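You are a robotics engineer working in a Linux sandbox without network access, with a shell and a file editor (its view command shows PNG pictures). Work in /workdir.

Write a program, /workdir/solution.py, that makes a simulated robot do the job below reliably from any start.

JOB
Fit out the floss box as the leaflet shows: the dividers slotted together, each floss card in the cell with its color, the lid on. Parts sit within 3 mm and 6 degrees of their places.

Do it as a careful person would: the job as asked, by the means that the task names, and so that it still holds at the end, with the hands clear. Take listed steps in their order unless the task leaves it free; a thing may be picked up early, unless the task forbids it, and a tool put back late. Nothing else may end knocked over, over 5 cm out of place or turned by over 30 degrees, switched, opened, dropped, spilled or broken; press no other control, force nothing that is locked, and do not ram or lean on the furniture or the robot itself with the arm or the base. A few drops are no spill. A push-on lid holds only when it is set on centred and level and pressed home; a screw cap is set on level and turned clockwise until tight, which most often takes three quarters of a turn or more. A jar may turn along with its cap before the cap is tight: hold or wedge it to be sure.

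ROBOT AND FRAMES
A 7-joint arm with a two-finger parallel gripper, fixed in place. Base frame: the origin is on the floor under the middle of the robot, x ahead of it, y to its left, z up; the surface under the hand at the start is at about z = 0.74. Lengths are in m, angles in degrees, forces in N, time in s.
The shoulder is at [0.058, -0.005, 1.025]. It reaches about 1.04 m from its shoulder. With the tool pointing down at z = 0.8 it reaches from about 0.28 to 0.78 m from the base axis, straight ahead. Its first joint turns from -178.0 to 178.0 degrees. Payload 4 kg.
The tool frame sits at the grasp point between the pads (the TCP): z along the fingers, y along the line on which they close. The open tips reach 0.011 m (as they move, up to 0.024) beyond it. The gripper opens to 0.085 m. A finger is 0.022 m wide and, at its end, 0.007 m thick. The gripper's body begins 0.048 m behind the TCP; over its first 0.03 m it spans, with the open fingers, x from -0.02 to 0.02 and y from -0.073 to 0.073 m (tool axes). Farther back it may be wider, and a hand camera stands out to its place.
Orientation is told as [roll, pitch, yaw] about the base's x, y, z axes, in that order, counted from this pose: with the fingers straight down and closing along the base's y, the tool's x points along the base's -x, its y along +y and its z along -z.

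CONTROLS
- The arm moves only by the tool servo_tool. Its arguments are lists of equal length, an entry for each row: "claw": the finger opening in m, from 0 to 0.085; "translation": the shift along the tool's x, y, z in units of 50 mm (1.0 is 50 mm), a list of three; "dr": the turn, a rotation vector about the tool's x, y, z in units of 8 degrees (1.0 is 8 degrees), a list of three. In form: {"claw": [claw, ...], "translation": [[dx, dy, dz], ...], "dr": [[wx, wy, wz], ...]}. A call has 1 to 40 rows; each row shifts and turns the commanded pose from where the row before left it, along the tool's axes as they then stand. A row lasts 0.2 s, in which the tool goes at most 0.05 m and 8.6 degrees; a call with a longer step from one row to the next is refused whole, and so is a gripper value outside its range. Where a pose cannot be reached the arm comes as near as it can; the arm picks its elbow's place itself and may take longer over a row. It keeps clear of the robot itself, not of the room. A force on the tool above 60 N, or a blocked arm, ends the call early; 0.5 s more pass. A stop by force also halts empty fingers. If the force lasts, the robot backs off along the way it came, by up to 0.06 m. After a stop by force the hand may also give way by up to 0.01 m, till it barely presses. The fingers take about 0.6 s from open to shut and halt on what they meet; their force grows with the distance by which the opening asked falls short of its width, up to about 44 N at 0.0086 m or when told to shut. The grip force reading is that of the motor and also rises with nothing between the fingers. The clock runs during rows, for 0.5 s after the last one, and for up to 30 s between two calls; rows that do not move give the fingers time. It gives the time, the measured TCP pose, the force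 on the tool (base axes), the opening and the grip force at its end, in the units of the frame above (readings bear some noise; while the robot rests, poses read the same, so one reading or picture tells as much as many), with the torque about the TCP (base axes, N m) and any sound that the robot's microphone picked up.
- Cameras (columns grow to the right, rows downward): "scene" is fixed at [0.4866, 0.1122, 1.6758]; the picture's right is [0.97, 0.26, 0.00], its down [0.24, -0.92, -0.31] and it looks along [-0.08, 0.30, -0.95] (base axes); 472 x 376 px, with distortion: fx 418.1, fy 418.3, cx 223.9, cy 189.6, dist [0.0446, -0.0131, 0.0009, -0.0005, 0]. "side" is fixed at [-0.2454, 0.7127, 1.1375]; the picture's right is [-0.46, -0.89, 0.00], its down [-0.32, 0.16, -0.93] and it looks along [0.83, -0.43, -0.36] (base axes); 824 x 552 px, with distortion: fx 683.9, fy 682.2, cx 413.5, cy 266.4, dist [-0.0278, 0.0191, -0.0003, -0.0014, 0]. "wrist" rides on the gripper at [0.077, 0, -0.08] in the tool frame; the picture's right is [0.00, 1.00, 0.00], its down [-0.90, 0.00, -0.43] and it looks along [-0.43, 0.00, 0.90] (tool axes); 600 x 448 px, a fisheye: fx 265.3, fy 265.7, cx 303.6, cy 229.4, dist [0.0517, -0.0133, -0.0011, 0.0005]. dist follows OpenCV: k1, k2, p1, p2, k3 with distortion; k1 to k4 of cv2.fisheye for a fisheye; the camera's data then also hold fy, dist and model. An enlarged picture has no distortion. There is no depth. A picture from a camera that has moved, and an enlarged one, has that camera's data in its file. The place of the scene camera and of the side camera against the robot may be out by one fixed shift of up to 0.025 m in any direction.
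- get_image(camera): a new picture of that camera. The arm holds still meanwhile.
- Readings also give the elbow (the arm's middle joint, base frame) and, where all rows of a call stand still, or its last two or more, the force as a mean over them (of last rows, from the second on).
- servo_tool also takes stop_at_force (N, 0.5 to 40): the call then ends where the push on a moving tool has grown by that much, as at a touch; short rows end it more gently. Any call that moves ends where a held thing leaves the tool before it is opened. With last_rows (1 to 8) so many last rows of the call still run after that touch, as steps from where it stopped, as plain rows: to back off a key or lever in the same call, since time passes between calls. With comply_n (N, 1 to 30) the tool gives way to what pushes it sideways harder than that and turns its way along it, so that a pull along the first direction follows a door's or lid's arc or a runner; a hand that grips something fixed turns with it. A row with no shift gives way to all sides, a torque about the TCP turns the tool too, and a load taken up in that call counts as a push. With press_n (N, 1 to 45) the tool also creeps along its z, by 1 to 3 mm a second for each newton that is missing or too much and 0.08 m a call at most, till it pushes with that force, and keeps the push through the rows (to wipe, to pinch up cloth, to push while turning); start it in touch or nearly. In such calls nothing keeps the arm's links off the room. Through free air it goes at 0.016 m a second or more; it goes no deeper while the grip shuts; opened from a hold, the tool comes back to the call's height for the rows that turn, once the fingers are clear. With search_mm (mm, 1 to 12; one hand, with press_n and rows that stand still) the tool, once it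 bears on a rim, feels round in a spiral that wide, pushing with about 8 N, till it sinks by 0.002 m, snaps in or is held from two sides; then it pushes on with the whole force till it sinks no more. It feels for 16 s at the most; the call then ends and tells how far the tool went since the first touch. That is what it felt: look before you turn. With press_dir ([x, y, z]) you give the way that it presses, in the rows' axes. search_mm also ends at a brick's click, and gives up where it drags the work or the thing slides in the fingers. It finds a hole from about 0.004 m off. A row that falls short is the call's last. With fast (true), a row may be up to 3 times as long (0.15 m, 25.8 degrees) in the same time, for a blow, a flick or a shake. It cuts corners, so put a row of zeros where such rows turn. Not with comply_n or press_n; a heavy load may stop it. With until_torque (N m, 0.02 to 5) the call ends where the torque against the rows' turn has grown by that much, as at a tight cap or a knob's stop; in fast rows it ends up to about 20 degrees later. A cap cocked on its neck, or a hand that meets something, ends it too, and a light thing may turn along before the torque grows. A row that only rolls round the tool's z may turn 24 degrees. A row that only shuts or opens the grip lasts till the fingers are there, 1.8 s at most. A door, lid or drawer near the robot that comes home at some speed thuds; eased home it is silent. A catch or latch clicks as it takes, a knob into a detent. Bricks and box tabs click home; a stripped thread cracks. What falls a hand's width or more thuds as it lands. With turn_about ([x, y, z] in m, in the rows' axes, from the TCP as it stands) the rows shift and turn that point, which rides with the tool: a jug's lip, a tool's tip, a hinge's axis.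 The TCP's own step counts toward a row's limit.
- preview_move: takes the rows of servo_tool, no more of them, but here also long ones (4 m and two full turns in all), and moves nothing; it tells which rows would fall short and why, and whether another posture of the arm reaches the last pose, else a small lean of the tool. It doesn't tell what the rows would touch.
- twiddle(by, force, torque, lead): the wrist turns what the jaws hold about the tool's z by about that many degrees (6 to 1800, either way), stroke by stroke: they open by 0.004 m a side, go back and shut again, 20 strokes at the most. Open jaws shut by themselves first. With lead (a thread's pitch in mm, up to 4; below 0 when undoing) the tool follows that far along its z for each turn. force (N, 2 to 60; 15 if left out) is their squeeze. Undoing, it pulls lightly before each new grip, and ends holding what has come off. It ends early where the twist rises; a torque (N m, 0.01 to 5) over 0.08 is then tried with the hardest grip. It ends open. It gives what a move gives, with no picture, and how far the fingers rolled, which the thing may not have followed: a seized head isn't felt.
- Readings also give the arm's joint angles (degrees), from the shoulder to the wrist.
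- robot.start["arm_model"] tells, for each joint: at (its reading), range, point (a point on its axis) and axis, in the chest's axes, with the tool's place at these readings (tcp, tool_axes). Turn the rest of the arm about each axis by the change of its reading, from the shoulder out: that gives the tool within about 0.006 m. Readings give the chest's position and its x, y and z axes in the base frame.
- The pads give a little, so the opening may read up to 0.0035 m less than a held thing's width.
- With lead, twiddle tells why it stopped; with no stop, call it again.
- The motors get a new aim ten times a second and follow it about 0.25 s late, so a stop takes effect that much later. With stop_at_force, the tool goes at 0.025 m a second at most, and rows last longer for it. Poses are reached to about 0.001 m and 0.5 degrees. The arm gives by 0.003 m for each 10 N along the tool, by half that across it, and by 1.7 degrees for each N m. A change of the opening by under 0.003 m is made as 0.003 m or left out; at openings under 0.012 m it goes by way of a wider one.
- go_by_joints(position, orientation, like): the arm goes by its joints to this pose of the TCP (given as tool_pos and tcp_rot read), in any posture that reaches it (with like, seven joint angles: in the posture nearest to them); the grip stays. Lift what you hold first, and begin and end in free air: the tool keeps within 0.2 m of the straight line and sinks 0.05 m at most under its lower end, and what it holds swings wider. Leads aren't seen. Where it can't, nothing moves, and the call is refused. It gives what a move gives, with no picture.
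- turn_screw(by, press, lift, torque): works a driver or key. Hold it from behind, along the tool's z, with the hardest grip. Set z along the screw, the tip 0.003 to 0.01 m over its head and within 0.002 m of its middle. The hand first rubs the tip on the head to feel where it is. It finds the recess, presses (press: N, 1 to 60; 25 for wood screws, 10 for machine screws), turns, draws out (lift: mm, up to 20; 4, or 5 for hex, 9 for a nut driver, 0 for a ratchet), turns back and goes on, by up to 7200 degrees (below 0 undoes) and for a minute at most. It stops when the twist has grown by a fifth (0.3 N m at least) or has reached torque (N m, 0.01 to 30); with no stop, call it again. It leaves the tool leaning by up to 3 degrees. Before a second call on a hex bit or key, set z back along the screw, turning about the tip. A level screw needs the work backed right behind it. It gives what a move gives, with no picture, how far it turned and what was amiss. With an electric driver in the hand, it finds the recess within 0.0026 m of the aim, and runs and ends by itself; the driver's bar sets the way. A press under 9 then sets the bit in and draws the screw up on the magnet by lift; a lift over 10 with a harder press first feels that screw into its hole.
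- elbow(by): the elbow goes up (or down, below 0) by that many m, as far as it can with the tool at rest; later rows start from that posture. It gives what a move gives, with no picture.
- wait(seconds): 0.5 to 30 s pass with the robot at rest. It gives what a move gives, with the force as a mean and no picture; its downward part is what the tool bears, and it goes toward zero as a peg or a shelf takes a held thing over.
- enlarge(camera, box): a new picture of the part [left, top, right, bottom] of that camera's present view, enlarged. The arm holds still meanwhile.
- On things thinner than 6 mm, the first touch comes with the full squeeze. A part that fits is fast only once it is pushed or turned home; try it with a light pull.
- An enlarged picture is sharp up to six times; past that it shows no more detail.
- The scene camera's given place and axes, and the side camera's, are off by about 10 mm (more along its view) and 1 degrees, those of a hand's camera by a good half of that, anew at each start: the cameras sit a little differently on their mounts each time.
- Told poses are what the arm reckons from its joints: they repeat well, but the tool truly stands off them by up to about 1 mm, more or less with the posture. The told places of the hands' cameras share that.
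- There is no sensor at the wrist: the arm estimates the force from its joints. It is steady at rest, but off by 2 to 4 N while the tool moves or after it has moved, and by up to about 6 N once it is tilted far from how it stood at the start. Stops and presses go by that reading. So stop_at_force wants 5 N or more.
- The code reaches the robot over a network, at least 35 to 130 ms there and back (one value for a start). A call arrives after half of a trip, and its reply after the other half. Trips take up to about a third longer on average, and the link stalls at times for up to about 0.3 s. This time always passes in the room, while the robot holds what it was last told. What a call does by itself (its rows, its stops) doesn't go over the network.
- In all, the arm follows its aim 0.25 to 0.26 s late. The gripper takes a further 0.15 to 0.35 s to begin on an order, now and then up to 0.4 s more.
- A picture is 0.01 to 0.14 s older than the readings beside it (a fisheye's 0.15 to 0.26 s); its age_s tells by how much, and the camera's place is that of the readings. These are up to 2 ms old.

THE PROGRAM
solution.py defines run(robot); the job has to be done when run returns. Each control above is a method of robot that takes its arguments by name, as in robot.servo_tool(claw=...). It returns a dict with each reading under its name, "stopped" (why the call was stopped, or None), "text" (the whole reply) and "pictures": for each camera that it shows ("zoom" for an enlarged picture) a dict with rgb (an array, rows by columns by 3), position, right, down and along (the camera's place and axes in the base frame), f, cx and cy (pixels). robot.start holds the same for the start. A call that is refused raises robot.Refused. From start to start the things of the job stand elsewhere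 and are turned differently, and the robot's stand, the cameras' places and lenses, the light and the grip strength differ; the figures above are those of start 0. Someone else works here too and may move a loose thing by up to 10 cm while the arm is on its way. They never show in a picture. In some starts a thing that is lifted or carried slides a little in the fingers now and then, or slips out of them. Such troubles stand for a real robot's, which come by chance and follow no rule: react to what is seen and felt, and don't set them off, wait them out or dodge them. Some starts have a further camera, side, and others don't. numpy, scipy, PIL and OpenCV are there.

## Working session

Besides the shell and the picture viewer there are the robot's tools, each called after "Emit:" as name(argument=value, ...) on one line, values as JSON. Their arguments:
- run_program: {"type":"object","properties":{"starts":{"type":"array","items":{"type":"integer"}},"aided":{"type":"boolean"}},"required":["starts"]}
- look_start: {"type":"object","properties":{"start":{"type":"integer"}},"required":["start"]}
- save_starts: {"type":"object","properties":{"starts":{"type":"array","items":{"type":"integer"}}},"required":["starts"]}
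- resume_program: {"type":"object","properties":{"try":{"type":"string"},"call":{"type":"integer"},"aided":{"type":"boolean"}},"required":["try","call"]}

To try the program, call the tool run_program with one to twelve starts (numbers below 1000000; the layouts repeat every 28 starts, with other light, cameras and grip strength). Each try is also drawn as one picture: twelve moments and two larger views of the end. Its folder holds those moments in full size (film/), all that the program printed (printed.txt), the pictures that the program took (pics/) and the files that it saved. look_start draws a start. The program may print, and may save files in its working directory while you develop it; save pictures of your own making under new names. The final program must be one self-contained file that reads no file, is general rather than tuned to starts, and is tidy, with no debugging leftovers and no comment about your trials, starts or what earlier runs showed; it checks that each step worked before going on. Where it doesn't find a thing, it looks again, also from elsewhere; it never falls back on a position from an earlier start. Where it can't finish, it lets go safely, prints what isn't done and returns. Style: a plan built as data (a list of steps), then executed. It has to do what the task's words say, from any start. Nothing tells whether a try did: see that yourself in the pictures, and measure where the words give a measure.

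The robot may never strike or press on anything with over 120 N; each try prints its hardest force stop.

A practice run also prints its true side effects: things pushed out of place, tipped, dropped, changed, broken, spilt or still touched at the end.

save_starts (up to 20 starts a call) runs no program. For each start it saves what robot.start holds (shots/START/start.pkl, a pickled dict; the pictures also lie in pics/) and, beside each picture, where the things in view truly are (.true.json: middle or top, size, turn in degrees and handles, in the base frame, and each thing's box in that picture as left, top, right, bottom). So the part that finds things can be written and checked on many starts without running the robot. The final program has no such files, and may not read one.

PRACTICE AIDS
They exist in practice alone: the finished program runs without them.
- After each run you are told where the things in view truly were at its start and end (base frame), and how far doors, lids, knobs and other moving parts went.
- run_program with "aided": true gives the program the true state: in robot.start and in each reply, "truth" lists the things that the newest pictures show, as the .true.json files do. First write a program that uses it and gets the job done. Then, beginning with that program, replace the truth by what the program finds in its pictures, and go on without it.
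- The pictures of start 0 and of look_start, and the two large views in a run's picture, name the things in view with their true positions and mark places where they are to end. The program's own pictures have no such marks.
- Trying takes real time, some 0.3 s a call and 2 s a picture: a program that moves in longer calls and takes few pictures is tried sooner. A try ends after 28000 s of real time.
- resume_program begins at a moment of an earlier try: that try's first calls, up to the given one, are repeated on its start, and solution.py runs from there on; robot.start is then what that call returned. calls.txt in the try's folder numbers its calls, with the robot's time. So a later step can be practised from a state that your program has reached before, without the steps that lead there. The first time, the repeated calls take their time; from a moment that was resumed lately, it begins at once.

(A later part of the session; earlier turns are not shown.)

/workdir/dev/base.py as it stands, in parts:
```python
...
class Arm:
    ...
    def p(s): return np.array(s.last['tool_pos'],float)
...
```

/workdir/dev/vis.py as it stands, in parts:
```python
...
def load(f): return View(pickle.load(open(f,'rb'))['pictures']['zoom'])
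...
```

Emit:
run_program(starts=[0,1,9,10,15,18], aided=true)

```text
start 0: the program ran to its end; ended at 199 s after 137 calls; force stops 0; side effects: none; picture: runs/010_start0/film.png
truly, at the start (base frame, m): floss box middle [0.47, 0.414, 0.758], turned -45.0 degrees; comb strip middle [0.619, 0.145, 0.762], turned 45.0 degrees; comb strip middle [0.649, 0.115, 0.762], turned 45.0 degrees; tab divider middle [0.499, 0.265, 0.769], turned -45.0 degrees; tab divider middle [0.529, 0.235, 0.769], turned -45.0 degrees; tab divider middle [0.558, 0.205, 0.769], turned -45.0 degrees; tab divider middle [0.588, 0.176, 0.769], turned -45.0 degrees; floss card middle [0.337, 0.604, 0.77], turned -45.0 degrees; floss card middle [0.237, 0.569, 0.77], turned -45.0 degrees; floss card middle [0.402, 0.538, 0.77], turned -45.0 degrees; floss card middle [0.272, 0.669, 0.77], turned -45.0 degrees; floss card middle [0.302, 0.504, 0.77], turned -45.0 degrees; floss card middle [0.27, 0.536, 0.77], turned -45.0 degrees; floss card middle [0.369, 0.571, 0.77], turned -45.0 degrees; floss card middle [0.335, 0.471, 0.77], turned -45.0 degrees; floss card middle [0.304, 0.636, 0.77], turned -45.0 degrees
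truly, at the end (base frame, m): floss box middle [0.47, 0.414, 0.758], turned -45.0 degrees; comb strip middle [0.619, 0.144, 0.762], turned 45.0 degrees; comb strip middle [0.641, 0.123, 0.757], turned 46.0 degrees; tab divider middle [0.5, 0.308, 0.753], turned -45.0 degrees; tab divider middle [0.528, 0.234, 0.769], turned -45.0 degrees; tab divider middle [0.558, 0.205, 0.769], turned -45.0 degrees; tab divider middle [0.589, 0.177, 0.769], turned -45.0 degrees; floss card middle [0.337, 0.604, 0.77], turned -45.0 degrees; floss card middle [0.237, 0.569, 0.77], turned -45.0 degrees; floss card middle [0.402, 0.538, 0.77], turned -45.0 degrees; floss card middle [0.272, 0.669, 0.77], turned -45.0 degrees; floss card middle [0.302, 0.504, 0.77], turned -45.0 degrees; floss card middle [0.27, 0.536, 0.77], turned -45.0 degrees; floss card middle [0.369, 0.571, 0.77], turned -45.0 degrees; floss card middle [0.335, 0.471, 0.77], turned -45.0 degrees; floss card middle [0.304, 0.636, 0.77], turned -45.0 degrees

start 1: the program ran to its end; ended at 287 s after 185 calls; force stops 0; side effects: none; picture: runs/010_start1/film.png
truly, at the start (base frame, m): floss box middle [0.581, 0.299, 0.758], turned -136.0 degrees; comb strip middle [0.692, 0.002, 0.762], turned 44.0 degrees; comb strip middle [0.721, -0.028, 0.762], turned 44.0 degrees; tab divider middle [0.573, 0.124, 0.769], turned -46.0 degrees; tab divider middle [0.603, 0.094, 0.769], turned -46.0 degrees; tab divider middle [0.632, 0.064, 0.769], turned -46.0 degrees; tab divider middle [0.661, 0.034, 0.769], turned -46.0 degrees; floss card middle [0.408, 0.462, 0.77], turned -45.0 degrees; floss card middle [0.308, 0.427, 0.77], turned -45.0 degrees; floss card middle [0.473, 0.397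, 0.77], turned -45.0 degrees; floss card middle [0.343, 0.527, 0.77], turned -45.0 degrees; floss card middle [0.373, 0.362, 0.77], turned -45.0 degrees; floss card middle [0.34, 0.395, 0.77], turned -45.0 degrees; floss card middle [0.44, 0.43, 0.77], turned -45.0 degrees; floss card middle [0.406, 0.33, 0.77], turned -45.0 degrees; floss card middle [0.375, 0.495, 0.77], turned -45.0 degrees
truly, at the end (base frame, m): floss box middle [0.581, 0.299, 0.758], turned -136.0 degrees; comb strip middle [0.692, 0.003, 0.762], turned 44.0 degrees; comb strip middle [0.72, -0.028, 0.762], turned 44.0 degrees; tab divider middle [0.573, 0.125, 0.769], turned -46.0 degrees; tab divider middle [0.604, 0.096, 0.769], turned -46.0 degrees; tab divider middle [0.631, 0.064, 0.769], turned -46.0 degrees; tab divider middle [0.63, 0.208, 0.752], turned -46.0 degrees; floss card middle [0.408, 0.462, 0.77], turned -45.0 degrees; floss card middle [0.308, 0.427, 0.77], turned -45.0 degrees; floss card middle [0.473, 0.397, 0.77], turned -45.0 degrees; floss card middle [0.343, 0.527, 0.77], turned -45.0 degrees; floss card middle [0.373, 0.362, 0.77], turned -45.0 degrees; floss card middle [0.34, 0.395, 0.77], turned -45.0 degrees; floss card middle [0.44, 0.43, 0.77], turned -45.0 degrees; floss card middle [0.406, 0.33, 0.77], turned -45.0 degrees; floss card middle [0.375, 0.495, 0.77], turned -45.0 degrees

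start 9: the program ran to its end; ended at 230 s after 153 calls; force stops 0; side effects: none; picture: runs/010_start9/film.png
truly, at the start (base frame, m): floss box middle [0.514, 0.347, 0.758], turned 45.0 degrees; comb strip middle [0.69, 0.074, 0.762], turned 45.0 degrees; comb strip middle [0.719, 0.044, 0.762], turned 45.0 degrees; tab divider middle [0.57, 0.194, 0.769], turned -45.0 degrees; tab divider middle [0.599, 0.164, 0.769], turned -45.0 degrees; tab divider middle [0.629, 0.135, 0.769], turned -45.0 degrees; tab divider middle [0.659, 0.105, 0.769], turned -45.0 degrees; floss card middle [0.408, 0.533, 0.77], turned -45.0 degrees; floss card middle [0.308, 0.498, 0.77], turned -45.0 degrees; floss card middle [0.473, 0.468, 0.77], turned -45.0 degrees; floss card middle [0.343, 0.598, 0.77], turned -45.0 degrees; floss card middle [0.373, 0.433, 0.77], turned -45.0 degrees; floss card middle [0.34, 0.466, 0.77], turned -45.0 degrees; floss card middle [0.44, 0.5, 0.77], turned -45.0 degrees; floss card middle [0.406, 0.401, 0.77], turned -45.0 degrees; floss card middle [0.375, 0.565, 0.77], turned -45.0 degrees
truly, at the end (base frame, m): floss box middle [0.513, 0.351, 0.758], turned 44.0 degrees; comb strip middle [0.677, 0.088, 0.762], turned 43.0 degrees; comb strip middle [0.705, 0.057, 0.762], turned 43.0 degrees; tab divider middle [0.559, 0.214, 0.769], turned -47.0 degrees; tab divider middle [0.588, 0.183, 0.769], turned -47.0 degrees; tab divider middle [0.579, 0.209, 0.764], turned 133.0 degrees; tab divider middle [0.645, 0.122, 0.769], turned -47.0 degrees; floss card middle [0.408, 0.533, 0.77], turned -45.0 degrees; floss card middle [0.308, 0.498, 0.77], turned -45.0 degrees; floss card middle [0.473, 0.468, 0.77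], turned -45.0 degrees; floss card middle [0.343, 0.598, 0.77], turned -45.0 degrees; floss card middle [0.373, 0.433, 0.77], turned -45.0 degrees; floss card middle [0.34, 0.466, 0.77], turned -45.0 degrees; floss card middle [0.44, 0.5, 0.77], turned -45.0 degrees; floss card middle [0.406, 0.401, 0.77], turned -45.0 degrees; floss card middle [0.375, 0.565, 0.77], turned -45.0 degrees

start 10: the program ran to its end; ended at 185 s after 128 calls; force stops 0; side effects: none; picture: runs/010_start10/film.png
truly, at the start (base frame, m): floss box middle [0.541, 0.272, 0.758], turned -45.0 degrees; comb strip middle [0.69, 0.003, 0.762], turned 45.0 degrees; comb strip middle [0.719, -0.027, 0.762], turned 45.0 degrees; tab divider middle [0.57, 0.123, 0.769], turned -45.0 degrees; tab divider middle [0.599, 0.094, 0.769], turned -45.0 degrees; tab divider middle [0.629, 0.064, 0.769], turned -45.0 degrees; tab divider middle [0.659, 0.034, 0.769], turned -45.0 degrees; floss card middle [0.408, 0.462, 0.77], turned -45.0 degrees; floss card middle [0.308, 0.427, 0.77], turned -45.0 degrees; floss card middle [0.473, 0.397, 0.77], turned -45.0 degrees; floss card middle [0.343, 0.527, 0.77], turned -45.0 degrees; floss card middle [0.373, 0.362, 0.77], turned -45.0 degrees; floss card middle [0.34, 0.395, 0.77], turned -45.0 degrees; floss card middle [0.44, 0.43, 0.77], turned -45.0 degrees; floss card middle [0.406, 0.33, 0.77], turned -45.0 degrees; floss card middle [0.375, 0.495, 0.77], turned -45.0 degrees
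truly, at the end (base frame, m): floss box middle [0.541, 0.272, 0.758], turned -45.0 degrees; comb strip middle [0.69, 0.002, 0.762], turned 45.0 degrees; comb strip middle [0.719, -0.027, 0.762], turned 45.0 degrees; tab divider middle [0.57, 0.123, 0.769], turned -45.0 degrees; tab divider middle [0.599, 0.093, 0.769], turned -45.0 degrees; tab divider middle [0.629, 0.064, 0.769], turned -45.0 degrees; tab divider middle [0.659, 0.033, 0.769], turned -45.0 degrees; floss card middle [0.408, 0.462, 0.77], turned -45.0 degrees; floss card middle [0.308, 0.427, 0.77], turned -45.0 degrees; floss card middle [0.473, 0.397, 0.77], turned -45.0 degrees; floss card middle [0.343, 0.527, 0.77], turned -45.0 degrees; floss card middle [0.373, 0.362, 0.77], turned -45.0 degrees; floss card middle [0.34, 0.395, 0.77], turned -45.0 degrees; floss card middle [0.44, 0.43, 0.77], turned -45.0 degrees; floss card middle [0.406, 0.33, 0.77], turned -45.0 degrees; floss card middle [0.375, 0.495, 0.77], turned -45.0 degrees

start 15: the program ran to its end; ended at 267 s after 181 calls; force stops 0; side effects: none; picture: runs/010_start15/film.png
truly, at the start (base frame, m): floss box middle [0.541, 0.272, 0.758], turned -45.0 degrees; comb strip middle [0.688, -0.006, 0.762], turned 43.0 degrees; comb strip middle [0.716, -0.037, 0.762], turned 43.0 degrees; tab divider middle [0.572, 0.119, 0.769], turned -47.0 degrees; tab divider middle [0.601, 0.088, 0.769], turned -47.0 degrees; tab divider middle [0.629, 0.057, 0.769], turned -47.0 degrees; tab divider middle [0.658, 0.026, 0.769], turned -47.0 degrees; floss card middle [0.408, 0.462, 0.77], turned -45.0 degrees; floss card middle [0.308, 0.427, 0.77], turned -45.0 degrees; floss card middle [0.473,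 0.397, 0.77], turned -45.0 degrees; floss card middle [0.343, 0.527, 0.77], turned -45.0 degrees; floss card middle [0.373, 0.362, 0.77], turned -45.0 degrees; floss card middle [0.34, 0.395, 0.77], turned -45.0 degrees; floss card middle [0.44, 0.43, 0.77], turned -45.0 degrees; floss card middle [0.406, 0.33, 0.77], turned -45.0 degrees; floss card middle [0.375, 0.495, 0.77], turned -45.0 degrees
truly, at the end (base frame, m): floss box middle [0.541, 0.272, 0.758], turned -45.0 degrees; comb strip middle [0.688, -0.006, 0.762], turned 43.0 degrees; comb strip middle [0.717, -0.035, 0.762], turned 43.0 degrees; tab divider middle [0.572, 0.119, 0.769], turned -47.0 degrees; tab divider middle [0.6, 0.088, 0.769], turned -47.0 degrees; tab divider middle [0.63, 0.057, 0.769], turned -47.0 degrees; tab divider middle [0.658, 0.026, 0.769], turned -47.0 degrees; floss card middle [0.408, 0.462, 0.77], turned -45.0 degrees; floss card middle [0.308, 0.427, 0.77], turned -45.0 degrees; floss card middle [0.473, 0.397, 0.77], turned -45.0 degrees; floss card middle [0.343, 0.527, 0.77], turned -45.0 degrees; floss card middle [0.373, 0.362, 0.77], turned -45.0 degrees; floss card middle [0.34, 0.395, 0.77], turned -45.0 degrees; floss card middle [0.44, 0.43, 0.77], turned -45.0 degrees; floss card middle [0.406, 0.33, 0.77], turned -45.0 degrees; floss card middle [0.375, 0.495, 0.77], turned -45.0 degrees

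start 18: the program ran to its end; ended at 247 s after 169 calls; force stops 0; side effects: none; picture: runs/010_start18/film.png
truly, at the start (base frame, m): floss box middle [0.443, 0.331, 0.758], turned 55.0 degrees; comb strip middle [0.615, 0.052, 0.762], turned 46.0 degrees; comb strip middle [0.646, 0.023, 0.762], turned 46.0 degrees; tab divider middle [0.493, 0.17, 0.769], turned -44.0 degrees; tab divider middle [0.523, 0.141, 0.769], turned -44.0 degrees; tab divider middle [0.553, 0.112, 0.769], turned -44.0 degrees; tab divider middle [0.584, 0.083, 0.769], turned -44.0 degrees; floss card middle [0.337, 0.533, 0.77], turned -45.0 degrees; floss card middle [0.237, 0.498, 0.77], turned -45.0 degrees; floss card middle [0.402, 0.468, 0.77], turned -45.0 degrees; floss card middle [0.272, 0.598, 0.77], turned -45.0 degrees; floss card middle [0.302, 0.433, 0.77], turned -45.0 degrees; floss card middle [0.27, 0.466, 0.77], turned -45.0 degrees; floss card middle [0.369, 0.5, 0.77], turned -45.0 degrees; floss card middle [0.335, 0.401, 0.77], turned -45.0 degrees; floss card middle [0.304, 0.565, 0.77], turned -45.0 degrees
truly, at the end (base frame, m): floss box middle [0.443, 0.331, 0.758], turned 55.0 degrees; comb strip middle [0.615, 0.053, 0.762], turned 46.0 degrees; comb strip middle [0.645, 0.024, 0.762], turned 46.0 degrees; tab divider middle [0.492, 0.17, 0.769], turned -44.0 degrees; tab divider middle [0.523, 0.142, 0.769], turned -44.0 degrees; tab divider middle [0.553, 0.113, 0.769], turned -44.0 degrees; tab divider middle [0.582, 0.082, 0.769], turned -44.0 degrees; floss card middle [0.337, 0.533, 0.77], turned -45.0 degrees; floss card middle [0.237, 0.498, 0.77], turned -45.0 degrees; floss card middle [0.402, 0.468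, 0.77], turned -45.0 degrees; floss card middle [0.272, 0.598, 0.77], turned -45.0 degrees; floss card middle [0.302, 0.433, 0.77], turned -45.0 degrees; floss card middle [0.27, 0.466, 0.77], turned -45.0 degrees; floss card middle [0.369, 0.5, 0.77], turned -45.0 degrees; floss card middle [0.335, 0.401, 0.77], turned -45.0 degrees; floss card middle [0.304, 0.565, 0.77], turned -45.0 degrees
```

```bash
cd /workdir; for s in 0 1 9 10 15 18; do echo "## $s $(grep -c ===== runs/010_start$s/log.txt) $(grep -c blocked runs/010_start$s/log.txt)"; grep -E '^(EVENT)' runs/010_start$s/log.txt | cut -c1-260 | sed 's/  */ /g;s/array//g'; done; grep -h 'stopped' runs/010_start9/log.txt | cut -c1-220 | sed 's/  */ /g'
```

```text
## 0 12 2
EVENT lost 0 5 comb leg 0 1.3 94.9 (([-0.9, 0.1, 20.8]), 1) (([ 0.5, -9.5, 70.4]), 114)
EVENT lost 1 0 div leg 2 5.0 108.0 (([-0.5, -0.2, 15.1]), 0) (([-1.3, 43.2, 61. ]), 0)
EVENT slid 1 1 div leg 3 6.5 121.8 (([-1.8, 0.3, 15.2]), 0) (([-1.4, 0.1, 17.2]), 1)
EVENT slid 2 3 div leg 2 6.4 174.5 (([ 0.1, 0.5, 15.5]), 0) (([-0.4, 0.2, 17.9]), 0)
## 1 16 0
EVENT lost 0 3 div leg 2 5.8 67.3 (([ 0.4, -0.2, 14.9]), 0) (([-50.7, 16.9, 59.8]), 0)
EVENT slid 1 4 comb leg 1 4.4 174.2 (([-0.2, -0.3, 20.2]), 1) (([-0.8, -0.4, 21.7]), 1)
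EVENT lost 2 4 comb leg 0 1.3 265.4 (([ 0.5, -0.3, 19.8]), 1) (([ 0.3, -1.3, 66. ]), 0)
## 9 13 2
EVENT slid 0 5 comb leg 1 4.5 101.2 (([ 0.6, 0.1, 19.8]), 0) (([ 0.3, -0.2, 25.6]), 2)
EVENT slid 1 2 div leg 0 1.6 135.7 (([-1. , -0.5, 15. ]), 0) (([-1. , -0.4, 34.9]), 1)
EVENT lost 1 2 div leg 1 3.5 137.6 (([-1. , -0.4, 34.9]), 1) (([-48.7, 77.6, 59.8]), 9)
EVENT slid 1 3 div leg 0 1.4 147.2 (([ 1.7, -21.5, 14.9]), 9) (([ 1.7, -21.4, 60.2]), 9)
EVENT slid 1 3 div leg 1 4.0 149.8 (([ 1.7, -21.4, 60.2]), 9) (([-62.2, 126.6, 59.5]), 9)
EVENT slid 1 3 div leg 2 6.5 152.3 (([-62.2, 126.6, 59.5]), 9) (([ 2.1, -21.9, 59.7]), 9)
EVENT slid 1 3 div leg 3 7.7 153.5 (([ 2.1, -21.9, 59.7]), 9) (([ 2.4, -21.5, 30.1]), 9)
EVENT slid 1 5 comb leg 0 1.4 164.9 (([ -0.6, -18.7, 17.1]), 0) (([ -0.8, -16.9, 58.6]), 0)
EVENT slid 1 5 comb leg 1 4.5 168.0 (([ -0.8, -16.9, 58.6]), 0) (([-69.1, 300.9, 60.1]), 0)
EVENT slid 1 5 comb leg 2 7.5 171.0 (([-69.1, 300.9, 60.1]), 0) (([ -0.7, -18.2, 63.7]), 0)
EVENT slid 1 5 comb leg 3 8.7 172.2 (([ -0.7, -18.2, 63.7]), 0) (([ -1. , -18.5, 34.3]), 0)
EVENT slid 2 1 div leg 0 1.4 183.7 (([ 5.3, -21.3, 14.8]), 9) (([ 5.2, -21.3, 60.1]), 9)
EVENT slid 2 1 div leg 1 3.4 185.7 (([ 5.2, -21.3, 60.1]), 9) (([-62.2, 126.6, 60.3]), 9)
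EVENT slid 2 1 div leg 2 5.4 187.7 (([-62.2, 126.6, 60.3]), 9) (([ 6.3, -21.6, 59.6]), 9)
EVENT slid 2 1 div leg 3 6.6 188.9 (([ 6.3, -21.6, 59.6]), 9) (([ 6.4, -21.5, 29.2]), 9)
EVENT slid 2 3 div leg 0 1.6 200.5 (([ 2.1, -21.5, 15.2]), 9) (([ 2.3, -22.2, 59.8]), 9)
EVENT slid 2 3 div leg 1 4.2 203.1 (([ 2.3, -22.2, 59.8]), 9) (([-61.6, 126.3, 60.7]), 9)
EVENT slid 2 3 div leg 2 6.7 205.6 (([-61.6, 126.3, 60.7]), 9) (([ 2.8, -21.8, 59.6]), 9)
EVENT slid 2 3 div leg 3 7.9 206.8 (([ 2.8, -21.8, 59.6]), 9) (([ 2.2, -21.8, 30.2]), 9)
EVENT slid 2 5 comb leg 0 1.4 218.2 (([ -0.4, -18.1, 17.2]), 0) (([ -0.7, -17.3, 58.4]), 0)
EVENT slid 2 5 comb leg 1 4.3 221.1 (([ -0.7, -17.3, 58.4]), 0) (([-67.6, 300.1, 61.7]), 0)
EVENT slid 2 5 comb leg 2 7.5 224.3 (([-67.6, 300.1, 61.7]), 0) (([ -0.1, -18.5, 63.5]), 0)
EVENT slid 2 5 comb leg 3 8.6 225.4 (([ -0.1, -18.5, 63.5]), 0) (([ -0.5, -18.4, 33.9]), 0)
## 10 11 4
EVENT slid 0 1 div leg 1 3.5 27.8 (([-0.1, 0.7, 15.2]), 0) (([-0.1, 0.7, 19.4]), 1)
EVENT slid 0 5 comb leg 1 4.3 96.7 (([ 0.8, 0.2, 18.8]), 0) (([ 0.5, 0.7, 20.9]), 0)
EVENT lost 2 0 div leg 0 1.2 166.1 (([-0.6, -0.2, 15.3]), 0) (([ 0.1, 0. , 60.4]), 0)
## 15 15 3
## 18 14 3
move [570. 194. 784.5] [ 0.000e+00 -1.000e-01 -1.349e+02] err [0.3 0.2 5.4] [ 0. -0. 0.] [-1.6, 1.8, 2.5] 0.004 33.9 17.3 stopped in row 3: the force on the tool changed by as much as was asked; the commanded pose now
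move [690. 74. 782.5] [ -0.2 -0.2 -135.1] err [ 0.1 -0.2 5.3] [-0. 0.1 -0. ] [-1.0, 0.3, 2.3] 0.004 33.9 89.0 stopped in row 3: the force on the tool changed by as much as was asked; the commanded pose now lies 
move [514. 347. 829.] [ -0. -0. -135.] err [ 24.4 -43.7 -0.2] [0. 0. 0.1] [-1.8, 0.6, 0.8] 0.0 29.7 137.6 stopped in row 6: the held thing left the tool; the commanded pose is now the measured one 
```

```bash
cd /workdir; ls; ls dev; ls runs; wc -l dev/*.py solution.py
```

```text
dev
pics
runs
shots
solution.py
start0
a.png
aided.py
arm.py
b.png
base.py
g3.py
g4.py
geo1.pkl
geo1.py
geo2.pkl
geo2.py
geo3.pkl
geo3.py
m1.py
mont.py
reach.py
scenes0.png
scenes12.png
scenes24.png
vis.py
002_start1
004_start0
005_start0
006_start0
007_start0
008_start0
009_start0
009_start1
009_start5
009_start7
010_start0
010_start1
010_start10
010_start15
010_start18
010_start9
   74 dev/aided.py
   32 dev/arm.py
   57 dev/base.py
   12 dev/g3.py
   13 dev/g4.py
   57 dev/geo1.py
   18 dev/geo2.py
   43 dev/geo3.py
   19 dev/m1.py
   15 dev/mont.py
    8 dev/reach.py
   52 dev/vis.py
   61 solution.py
  461 total
```

```bash
cd /workdir; cat dev/vis.py; cat dev/aided.py
```

```text
import numpy as np, cv2, pickle
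from scipy.spatial.transform import Rotation as Rot
from scipy.optimize import least_squares
def T_of(R=np.eye(3),t=(0,0,0)):
    T=np.eye(4); T[:3,:3]=R; T[:3,3]=t; return T
def delta(v): return T_of(Rot.from_rotvec(v[3:6]).as_matrix(),v[:3])
def flat(x,y,z,yaw): return T_of(Rot.from_euler('z',yaw,degrees=True).as_matrix(),(x,y,z))
def ap(T,P): return P@T[:3,:3].T+T[:3,3]
inv=np.linalg.inv
class View:
    def __init__(s,pic):
        s.rgb=pic['rgb']; s.im=cv2.GaussianBlur(pic['rgb'].astype(np.float32),(0,0),0.8)
        R=Rot.from_matrix(np.c_[pic['right'],pic['down'],pic['along']]).as_matrix()
        s.T=T_of(R,np.array(pic['position'])*1000); s.f,s.cx,s.cy=pic['f'],pic['cx'],pic['cy']
    def px(s,C): return np.stack([s.f*C[...,0]/C[...,2]+s.cx,s.f*C[...,1]/C[...,2]+s.cy],-1)
    def at(s,uv):
        return cv2.remap(s.im,uv[...,0].astype(np.float32),uv[...,1].astype(np.float32),cv2.INTER_LINEAR,borderMode=cv2.BORDER_REPLICATE)
def load(f): return View(pickle.load(open(f,'rb'))['pictures']['zoom'])
def hidden(P,eye,solids,eps=0.3):
    h=np.zeros(len(P),bool); d=eye-P; L=np.linalg.norm(d,axis=1); d=d/L[:,None]; d=np.where(abs(d)<1e-9,1e-9,d)
    for lo,hi in solids:
        a=(np.array(lo)+eps-P)/d; b=(np.array(hi)-eps-P)/d
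        t0=np.minimum(a,b).max(1); t1=np.maximum(a,b).min(1); h|=(t1>np.maximum(t0,0))&(t0<L)
    return h
def samples(edges,step=2.0,trim=1.0):
    P=[];D=[];I=[]
    for k,(a,b) in enumerate(edges):
        a,b=np.array(a,float),np.array(b,float); L=np.linalg.norm(b-a); d=(b-a)/L
        n=max(1,int(round((L-2*trim)/step)))
        for t in trim+(L-2*trim)*(np.arange(n)+.5)/n: P.append(a+d*t); D.append(d); I.append(k)
    return np.array(P),np.array(D),np.array(I)
def search(v,C,P,D,reach):
    uv=v.px(ap(C,P)); t=v.px(ap(C,P+D*0.1))-uv; t/=np.linalg.norm(t,axis=1)[:,None]; n=np.c_[-t[:,1],t[:,0]]
    s=np.arange(-reach-1,reach+1.01,0.5)
    prof=sum(v.at(uv[:,None]+n[:,None]*s[None,:,None]+t[:,None]*o) for o in(-2,-1,0,1,2))/5
    g=np.linalg.norm(prof[:,2:]-prof[:,:-2],axis=2); s=s[1:-1]
    k=g[:,1:-1].argmax(1)+1; i=np.arange(len(k)); a,b,c=g[i,k-1],g[i,k],g[i,k+1]
    off=s[k]+0.25*(a-c)/np.minimum(a-2*b+c,-1e-6)
    h,w=v.rgb.shape[:2]
    ok=(b>=a)&(b>=c)&(b>3)&(uv[:,0]>3)&(uv[:,1]>3)&(uv[:,0]<w-4)&(uv[:,1]<h-4)
    return uv+n*off[:,None],n,ok
def draw(v,C,edges,k=2,col=(0,255,255),im=None):
    if im is None: im=cv2.resize(v.rgb[:,:,::-1],None,fx=k,fy=k,interpolation=cv2.INTER_CUBIC)
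    for e in edges:
        u=(v.px(ap(C,np.array(e,float)))+.5)*k-.5
        cv2.line(im,tuple(np.round(u[0]*16).astype(int)),tuple(np.round(u[1]*16).astype(int)),col,1,cv2.LINE_AA,4)
    return im
def rect(x0,x1,y0,y1,z): return [((x0,y0,z),(x1,y0,z)),((x1,y0,z),(x1,y1,z)),((x1,y1,z),(x0,y1,z)),((x0,y1,z),(x0,y0,z))]
def ortho(v,C,o,ex,ey,w,h,res):
    gx,gy=np.meshgrid(np.arange(-w,w,1/res),np.arange(h,-h,-1/res))
    P=np.array(o)+gx[...,None]*np.array(ex)+gy[...,None]*np.array(ey); uv=v.px(ap(C,P)).astype(np.float32)
    return cv2.remap(v.rgb,uv[...,0],uv[...,1],cv2.INTER_CUBIC)[:,:,::-1].copy()
import numpy as np, cv2, pickle, math
from scipy.spatial.transform import Rotation as Rot
R0=np.diag([-1.,1.,-1.])
def rot_of(rpy): return Rot.from_euler('xyz',rpy,degrees=True).as_matrix()@R0
class Arm:
    def __init__(s,robot):
        s.r=robot; s.last=robot.start; s.claw=85; s.cp=s.p; s.ca=np.array(s.last['tcp_rot'],float); s.log=open('log.txt','w')
    @property
    def p(s): return np.array(s.last['tool_pos'],float)*1000
    @property
    def R(s): return rot_of(s.last['tcp_rot'])
    def say(s,*a): print(*a,file=s.log,flush=True)
    def move(s,p=None,a=None,claw=None,step=35,hold=0,**kw):
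        p=s.cp if p is None else np.array(p,float); a=s.ca if a is None else np.array(a,float)
        if claw is not None: s.claw=claw
        n=int(max(1,np.ceil(np.linalg.norm(p-s.cp)/step),np.ceil(np.linalg.norm(a-s.ca)/8)))
        T=[];D=[];Rc=rot_of(s.ca)
        for i in range(n):
            Rn=rot_of(s.ca+(a-s.ca)*(i+1)/n)
            T.append((Rc.T@(p-s.cp)/n/50).tolist()); D.append((np.degrees(Rot.from_matrix(Rc.T@Rn).as_rotvec())/8).tolist()); Rc=Rn
        T+=[[0,0,0]]*hold; D+=[[0,0,0]]*hold
        s.last=s.r.servo_tool(claw=[s.claw/1000]*len(T),translation=T,dr=D,**kw); s.cp,s.ca=p,a
        ea=(np.array(s.last['tcp_rot'])-a+180)%360-180
        s.say('move',np.round(p,1),np.round(a,1),'err',np.round((s.p-p),1),np.round(ea,1),s.last['wrist_force'],s.last['gripper_width'],s.last['gripper_force'],s.last['time'],s.last['stopped'] or '',s.last.get('sound',''))
        if s.last['stopped']: s.cp=s.p; s.ca=a+ea
        elif hold: s.cp=s.cp+(s.p-p)*0.5; s.ca=a+ea*0.5
        return s.last
    def zoom(s,name,box):
        r=s.r.enlarge(camera='wrist',box=box); r['pose']=(s.p,s.R); r['width']=s.last['gripper_width']
        pickle.dump(r,open(name+'.pkl','wb')); return r['truth']
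def near(truth,name,p): return min((t for t in truth if t['name']==name),key=lambda t:np.linalg.norm(np.array(t['centre'])*1000-p))
def wrap(y,lo=-200): return (y-lo)%180+lo
def run(robot):
    a=Arm(robot); truth=robot.start['truth']
    a.say([ (t['name'],t['centre']) for t in truth])
    W=[190,110,420,340]
    by=lambda n:[t for t in truth if t['name']==n]
    box=by('floss box')[0]; B=np.array(box['centre'])*1000
    a.move([B[0],B[1],900],[0,0,-135],claw=16,hold=2); a.zoom('box',W)
    cards=by('floss card')
    plan=[('comb',t,0,y,24,8) for t,y in zip(by('comb strip'),(10,-10))]+[('div',t,x,0,38,6.5) for t,x in zip(by('tab divider'),(-25.5,-8.5,8.5,25.5))]
    plan+=[('card',t,x,y,41,6.8) for t,(x,y) in zip(cards,[(-34,32.5),(-17,32.5),(0,32.5),(17,32.5),(34,32.5),(-34,-32.5),(-17,-32.5),(0,-32.5),(17,-32.5)])]
    for k,(kind,t,bx,byy,H,depth) in enumerate(plan):
        a.say('=====',k,kind)
        c=np.array(t['centre'])*1000; yaw=wrap(t['yaw']+(0 if kind=='comb' else 90)); top=750+H; z=top-depth+24
        if np.hypot(c[0]-60,c[1])>705: a.say('far'); continue
        a.move([c[0],c[1],845],[0,0,yaw],claw=16,hold=2); tr=a.zoom(f'{k}_pre',W)
        t2=near(tr,t['name'],c)
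        if np.linalg.norm(np.array(t2['centre'])*1000-c)>3: a.say('EVENT part moved',t2)
        a.move([c[0],c[1],z+5],hold=1,step=15); a.move([c[0],c[1],z],hold=1); a.move(claw=0); p0=a.p; tr=a.zoom(f'{k}_grip',W)
        rel=lambda tr:(lambda t:(np.round(a.R.T@(np.array(t['centre'])*1000-a.p),1),t['yaw'],t['tilt']))(near(tr,t['name'],a.p-[0,0,30]))
        r0=rel(tr)
        zc=795+H+24-depth
        lost=False
        r=a.move([c[0],c[1],zc],step=15); lost|=bool(r['stopped'])
        def target(tr):
            box=near(tr,'floss box',B); y=np.radians(box['yaw']); q=np.array(box['centre'])[:2]*1000+np.array([[np.cos(y),-np.sin(y)],[np.sin(y),np.cos(y)]])@[bx,byy]
            return q,wrap(box['yaw']+(0 if kind=='comb' else 90)),box
        q,yw,b1=target(tr)
        if not lost: r=a.move([q[0],q[1],zc],[0,0,yw],hold=2); lost|=bool(r['stopped'])
        tr=a.zoom(f'{k}_held',W)
        if lost: a.say('EVENT lost',kind,rel(tr),near(tr,t['name'],a.p)); a.move([a.cp[0],a.cp[1],880],claw=16); continue
        r1=rel(tr); a.say('rel',r0,r1)
        if np.linalg.norm(r1[0]-r0[0])>1.5 or r1[2]>1: a.say('EVENT slid',kind,r0,r1)
        q,yw,b2=target(tr)
        if np.linalg.norm(np.array(b2['centre'])-np.array(b1['centre']))>0.003: a.say('EVENT box moved',b1,b2)
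        off=r1[0]-r0[0] if np.linalg.norm(r1[0]-r0[0])>1.5 else np.zeros(3)
        q=q-(a.R@off)[:2]; zs=748.5+H+24-depth+off[2]
        a.move([q[0],q[1],zs+28],[0,0,yw],hold=2,step=10); a.zoom(f'{k}_hover',W)
        r=a.move([q[0],q[1],zs+0.3],step=4,stop_at_force=7,hold=1)
        if r['stopped']: a.say('EVENT blocked',kind,round(a.p[2]-zs,1))
        a.move(claw=9); a.move([a.cp[0],a.cp[1],a.cp[2]+12],step=5); a.move([a.cp[0],a.cp[1],845],hold=2,step=15)
        tr=a.zoom(f'{k}_after',W); e=near(tr,t['name'],np.r_[q,765]); box=near(tr,'floss box',B); y=np.radians(box['yaw'])
        a.say('RESULT',kind,np.round(np.array([[np.cos(y),np.sin(y)],[-np.sin(y),np.cos(y)]])@(np.array(e['centre'])-box['centre'])[:2]*1000-[bx,byy],1),e['foot_top_z'],e['yaw']-box['yaw'],e['tilt'],box['centre'],box['yaw'])
```

View /workdir/start0/pics/000_scene.png

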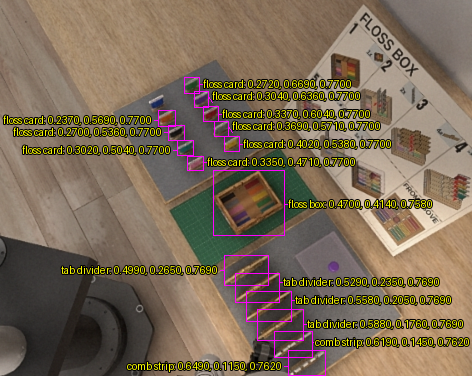

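View /workdir/start0/pics/000_wrist.png

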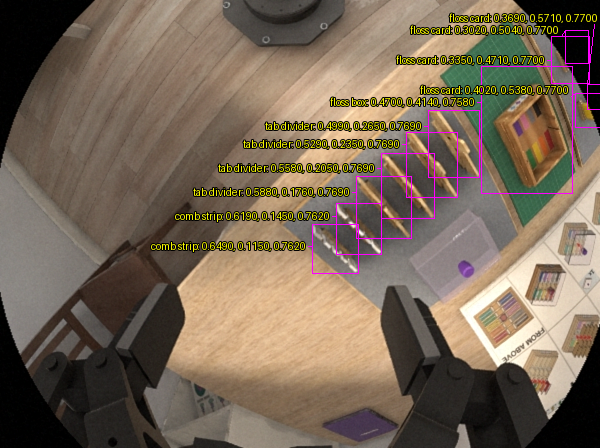

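View /workdir/start0/pics/000_side.png

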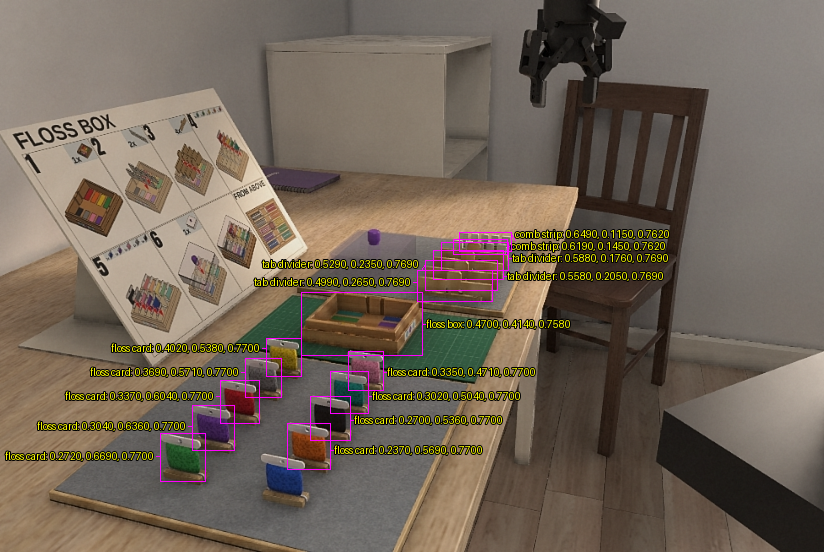

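```bash
cd /workdir; cat > dev/show.py <<'E'
import sys,pickle,cv2,numpy as np
out=sys.argv[1]; cols=int(sys.argv[2]); size=int(sys.argv[3]); ims=[]
for f in sys.argv[4:]:
    if f.endswith('.pkl'):
        d=pickle.load(open(f,'rb')); p=d['pictures'] if 'pictures' in d else {'z':d}; im=list(p.values())[0]['rgb'][:,:,::-1].copy()
    else: im=cv2.imread(f)
    k=size/max(im.shape[:2]); im=cv2.resize(im,None,fx=k,fy=k,interpolation=cv2.INTER_AREA if k<1 else cv2.INTER_CUBIC)
    c=np.zeros((size,size,3),np.uint8); c[:im.shape[0],:im.shape[1]]=im[:size,:size]
    cv2.putText(c,f.split('/')[-1][:-4],(3,14),0,0.45,(0,255,255),1); ims.append(c)
while len(ims)%cols: ims.append(ims[0]*0)
cv2.imwrite(out,np.vstack([np.hstack(ims[i:i+cols]) for i in range(0,len(ims),cols)]))
E
R=runs/009_start5; python3 dev/show.py dev/a.png 4 400 $R/0_pre.pkl $R/0_grip.pkl $R/0_held.pkl $R/0_after.pkl $R/3_pre.pkl $R/3_grip.pkl $R/3_held.pkl $R/3_after.pkl $R/10_pre.pkl $R/10_grip.pkl $R/10_held.pkl $R/10_after.pkl; cat dev/base.py; cat dev/geo1.py
```

```text
import numpy as np, cv2, pickle, math
from scipy.spatial.transform import Rotation as Rot
R0=np.diag([-1.,1.,-1.])
def rot_of(rpy): return Rot.from_euler('xyz',rpy,degrees=True).as_matrix()@R0
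def rpy_of(R): return Rot.from_matrix(R@R0).as_euler('xyz',degrees=True)
class Arm:
    def __init__(s,robot):
        s.r=robot; s.last=robot.start; s.claw=0.085; s.cp=s.p; s.ca=np.array(s.last['tcp_rot'],float); s.log=open('log.txt','w')
    @property
    def p(s): return np.array(s.last['tool_pos'],float)
    @property
    def R(s): return rot_of(s.last['tcp_rot'])
    def say(s,*a): print(*a,file=s.log,flush=True)
    def move(s,p=None,a=None,claw=None,step=0.045,hold=0,**kw):
        p=s.cp if p is None else np.array(p,float); a=s.ca if a is None else np.array(a,float)
        if claw is not None: s.claw=claw
        n=int(max(1,np.ceil(np.linalg.norm(p-s.cp)/step),np.ceil(np.linalg.norm(a-s.ca)/8)))
        T=[];D=[];Rc=rot_of(s.ca)
        for i in range(n):
            Rn=rot_of(s.ca+(a-s.ca)*(i+1)/n)
            T.append((Rc.T@(p-s.cp)/n/0.05).tolist()); D.append((np.degrees(Rot.from_matrix(Rc.T@Rn).as_rotvec())/8).tolist()); Rc=Rn
        T+=[[0,0,0]]*hold; D+=[[0,0,0]]*hold
        s.last=s.r.servo_tool(claw=[s.claw]*len(T),translation=T,dr=D,**kw); s.cp,s.ca=p,a
        s.say('move',np.round(p,4),np.round(a,1),'err',np.round((s.p-p)*1e3,1),np.round((np.array(s.last['tcp_rot'])-a+180)%360-180,1),s.last['wrist_force'],s.last['gripper_width'],s.last['stopped'],np.round(s.last['joint angles']).astype(int),s.last['time'])
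        return s.last
    def save(s,rep,name): pickle.dump(rep,open(f'{name}.pkl','wb'))
def project(cam,P):
    P=np.atleast_2d(P)-cam['position']
    x,y,z=P@cam['right'],P@cam['down'],P@cam['along']
    fx=cam['f']; fy=cam.get('fy',fx); m=cam.get('model')
    if m=='fisheye':
        r=np.hypot(x,y)+1e-12; t=np.arctan2(r,z); k=cam['dist']
        td=t*(1+k[0]*t**2+k[1]*t**4+k[2]*t**6+k[3]*t**8); u,v=x/r*td,y/r*td
    else:
        u,v=x/z,y/z
        if m=='radial':
            k1,k2,p1,p2,k3=cam['dist']; r2=u*u+v*v; g=1+k1*r2+k2*r2*r2+k3*r2**3
            u,v=u*g+2*p1*u*v+p2*(r2+2*u*u), v*g+p1*(r2+2*v*v)+2*p2*u*v
    return np.c_[fx*u+cam['cx'],fy*v+cam['cy']]
def wristcam(a):
    c=dict(a.r.start['pictures']['wrist']); R=rot_of(a.r.start['tcp_rot']); p=np.array(a.r.start['tool_pos'])
    for k in('right','down','along'): c[k]=a.R@R.T@c[k]
    c['position']=a.p+a.R@R.T@(c['position']-p); return c
def zoom(a,P,rad,name):
    c=wristcam(a); uv=project(c,P)[0]; d=np.linalg.norm(P-c['position']); h=rad/d*c['f']
    box=[int(max(0,uv[0]-h)),int(max(0,uv[1]-h)),int(min(600,uv[0]+h)),int(min(448,uv[1]+h))]
    r=a.r.enlarge(camera='wrist',box=box); z=r['pictures']['zoom']
    a.say(name,box,r['text'],z['f'],z['cx'],z['cy'],z['rgb'].shape,list(r))
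    r['pose']=(a.p,a.R); a.save(r,name); cv2.imwrite(name+'.png',z['rgb'][:,:,::-1]); return r
def campose(P,yaw,tilt,dist):
    an=[0,-(tilt-25.4),yaw]; R=rot_of(an); al=R@np.array([-0.43,0,0.903]); c=P-al*dist
    return c-R@np.array([0.077,0,-0.08]),an
def view(a,P,yaw,tilt,dist,rad,name):
    P=np.array(P); p,R=campose(P,yaw,tilt,dist)
    if a.cp[2]<0.87: a.move([a.cp[0],a.cp[1],0.87])
    a.move([p[0],p[1],max(0.87,p[2])],R); a.move(p,R,hold=2)
    zoom(a,P,rad,name)
import sys; sys.path.insert(0,'dev')
from vis import *
np.set_printoptions(precision=3,suppress=True,linewidth=150)
V=[load(f'runs/007_start0/box{k}.pkl') for k in range(9)]
# frame: origin at the floor's top
g0=dict(pitch=16.5,pw=5.8,y0=14,y1=49.,zt=25,ox=46,oy=57,ix=40,iy=51)
def model(g):
    E=[]
    for i in range(-2,3):
        for s in(1,-1): E+=rect(i*g['pitch']-g['pw'],i*g['pitch']+g['pw'],s*g['y0'],s*g['y1'],0)
    return E
walls=lambda g:[((-50,-61,-4),(-g['ix']+1,61,g['zt'])),((g['ix']-1,-61,-4),(50,61,g['zt'])),((-50,-61,-4),(50,-g['iy']+1,g['zt'])),((-50,g['iy']-1,-4),(50,61,g['zt']))]
# yellow / pink / red / blue centroids for a first pose
B=flat(470,414,747,-45)
cols={'y':((0,31.5),(225,175,45)),'p':((0,-31.5),(225,120,140)),'o':((-16.5,31.5),(225,105,40)),'g':((16.5,31.5),(55,125,55)),'pu':((16.5,-31.5),(105,55,125)),'b':((33,-31.5),(35,55,115)),'r':((-33,31.5),(165,35,40))}
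C=[None]*9
# hand-eye guess by coarse search on view 0
def fitview(v,c,g,reaches):
    P,D,I=samples(model(g))
    for r in reaches:
        vis=~hidden(P,inv(c)[:3,3],walls(g),0)
        q,n,ok=search(v,c,P,D,r); ok&=vis
        f=lambda x:((v.px(ap(c@delta(x),P[ok]))-q[ok])*n[ok]).sum(1)
        s=least_squares(f,np.zeros(6),loss='cauchy',f_scale=max(0.4,r/4),x_scale=[1,1,1,.01,.01,.01]); c=c@delta(s.x)
    return c,np.median(abs(s.fun)),(P[ok],q[ok],n[ok],I[ok])
v=V[0]
obj=np.array([(-38.8,49,0),(38.8,49,0),(38.8,-49,0),(-38.8,-49,0)]); img=np.array([(84,84),(306,84),(306,364),(84,364)])*600/450
ok,rv,tv=cv2.solvePnP(obj,img,np.array([[v.f,0,v.cx],[0,v.f,v.cy],[0,0,1]]),None)
c=inv(v.T)@B
s=least_squares(lambda x:(v.px(ap(T_of(t=x)@c,obj))-img).ravel(),np.zeros(3)); print(s.x,s.fun)
X=T_of(t=s.x)
for k,v in enumerate(V):
    C[k],e,_=fitview(v,X@inv(v.T)@B,g0,(9,6,4,3)); print(k,e)
keys=['pw','y0','y1']
for it in range(3):
    obs=[]
    for k,v in enumerate(V):
        C[k],e,o=fitview(v,C[k],g0,(3,)); obs.append(o)
    P0,_,I0=samples(model(g0)); E0=np.array(model(g0))
    def f(x):
        g=dict(g0); g.update(zip(keys,x[54:])); E=np.array(model(g)); r=[]
        for k,(P,q,n,I) in enumerate(obs):
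            t=np.linalg.norm(P-E0[I,0],axis=1)/np.linalg.norm(E0[I,1]-E0[I,0],axis=1); Q=E[I,0]+t[:,None]*(E[I,1]-E[I,0])
            r.append(((V[k].px(ap(C[k]@delta(x[6*k:6*k+6]),Q))-q)*n).sum(1))
        return np.concatenate(r)
    s=least_squares(f,np.r_[np.zeros(54),[g0[k] for k in keys]],loss='cauchy',f_scale=0.3,x_scale='jac')
    g0.update(zip(keys,s.x[54:])); C=[C[k]@delta(s.x[6*k:6*k+6]) for k in range(9)]; print(s.x[54:],np.median(abs(s.fun)))
# hand-eye with scale
def f(x):
    r=[]
    for k,v in enumerate(V):
        c=C[k].copy(); c[:3,3]*=x[12]
        e=inv(B@delta(x[6:12]))@v.T@delta(x[:6])@c
        r.append(np.r_[e[:3,3],Rot.from_matrix(e[:3,:3]).as_rotvec()*200])
    return np.concatenate(r)
s=least_squares(f,np.r_[np.zeros(12),1]); print(s.x[:3],np.degrees(s.x[3:6]),s.x[6:9],np.degrees(s.x[9:12]),s.x[12]); r=s.fun.reshape(-1,6); r[:,3:]*=57.3/200; print(r)
pickle.dump((C,g0,s.x),open('dev/geo1.pkl','wb'))
```

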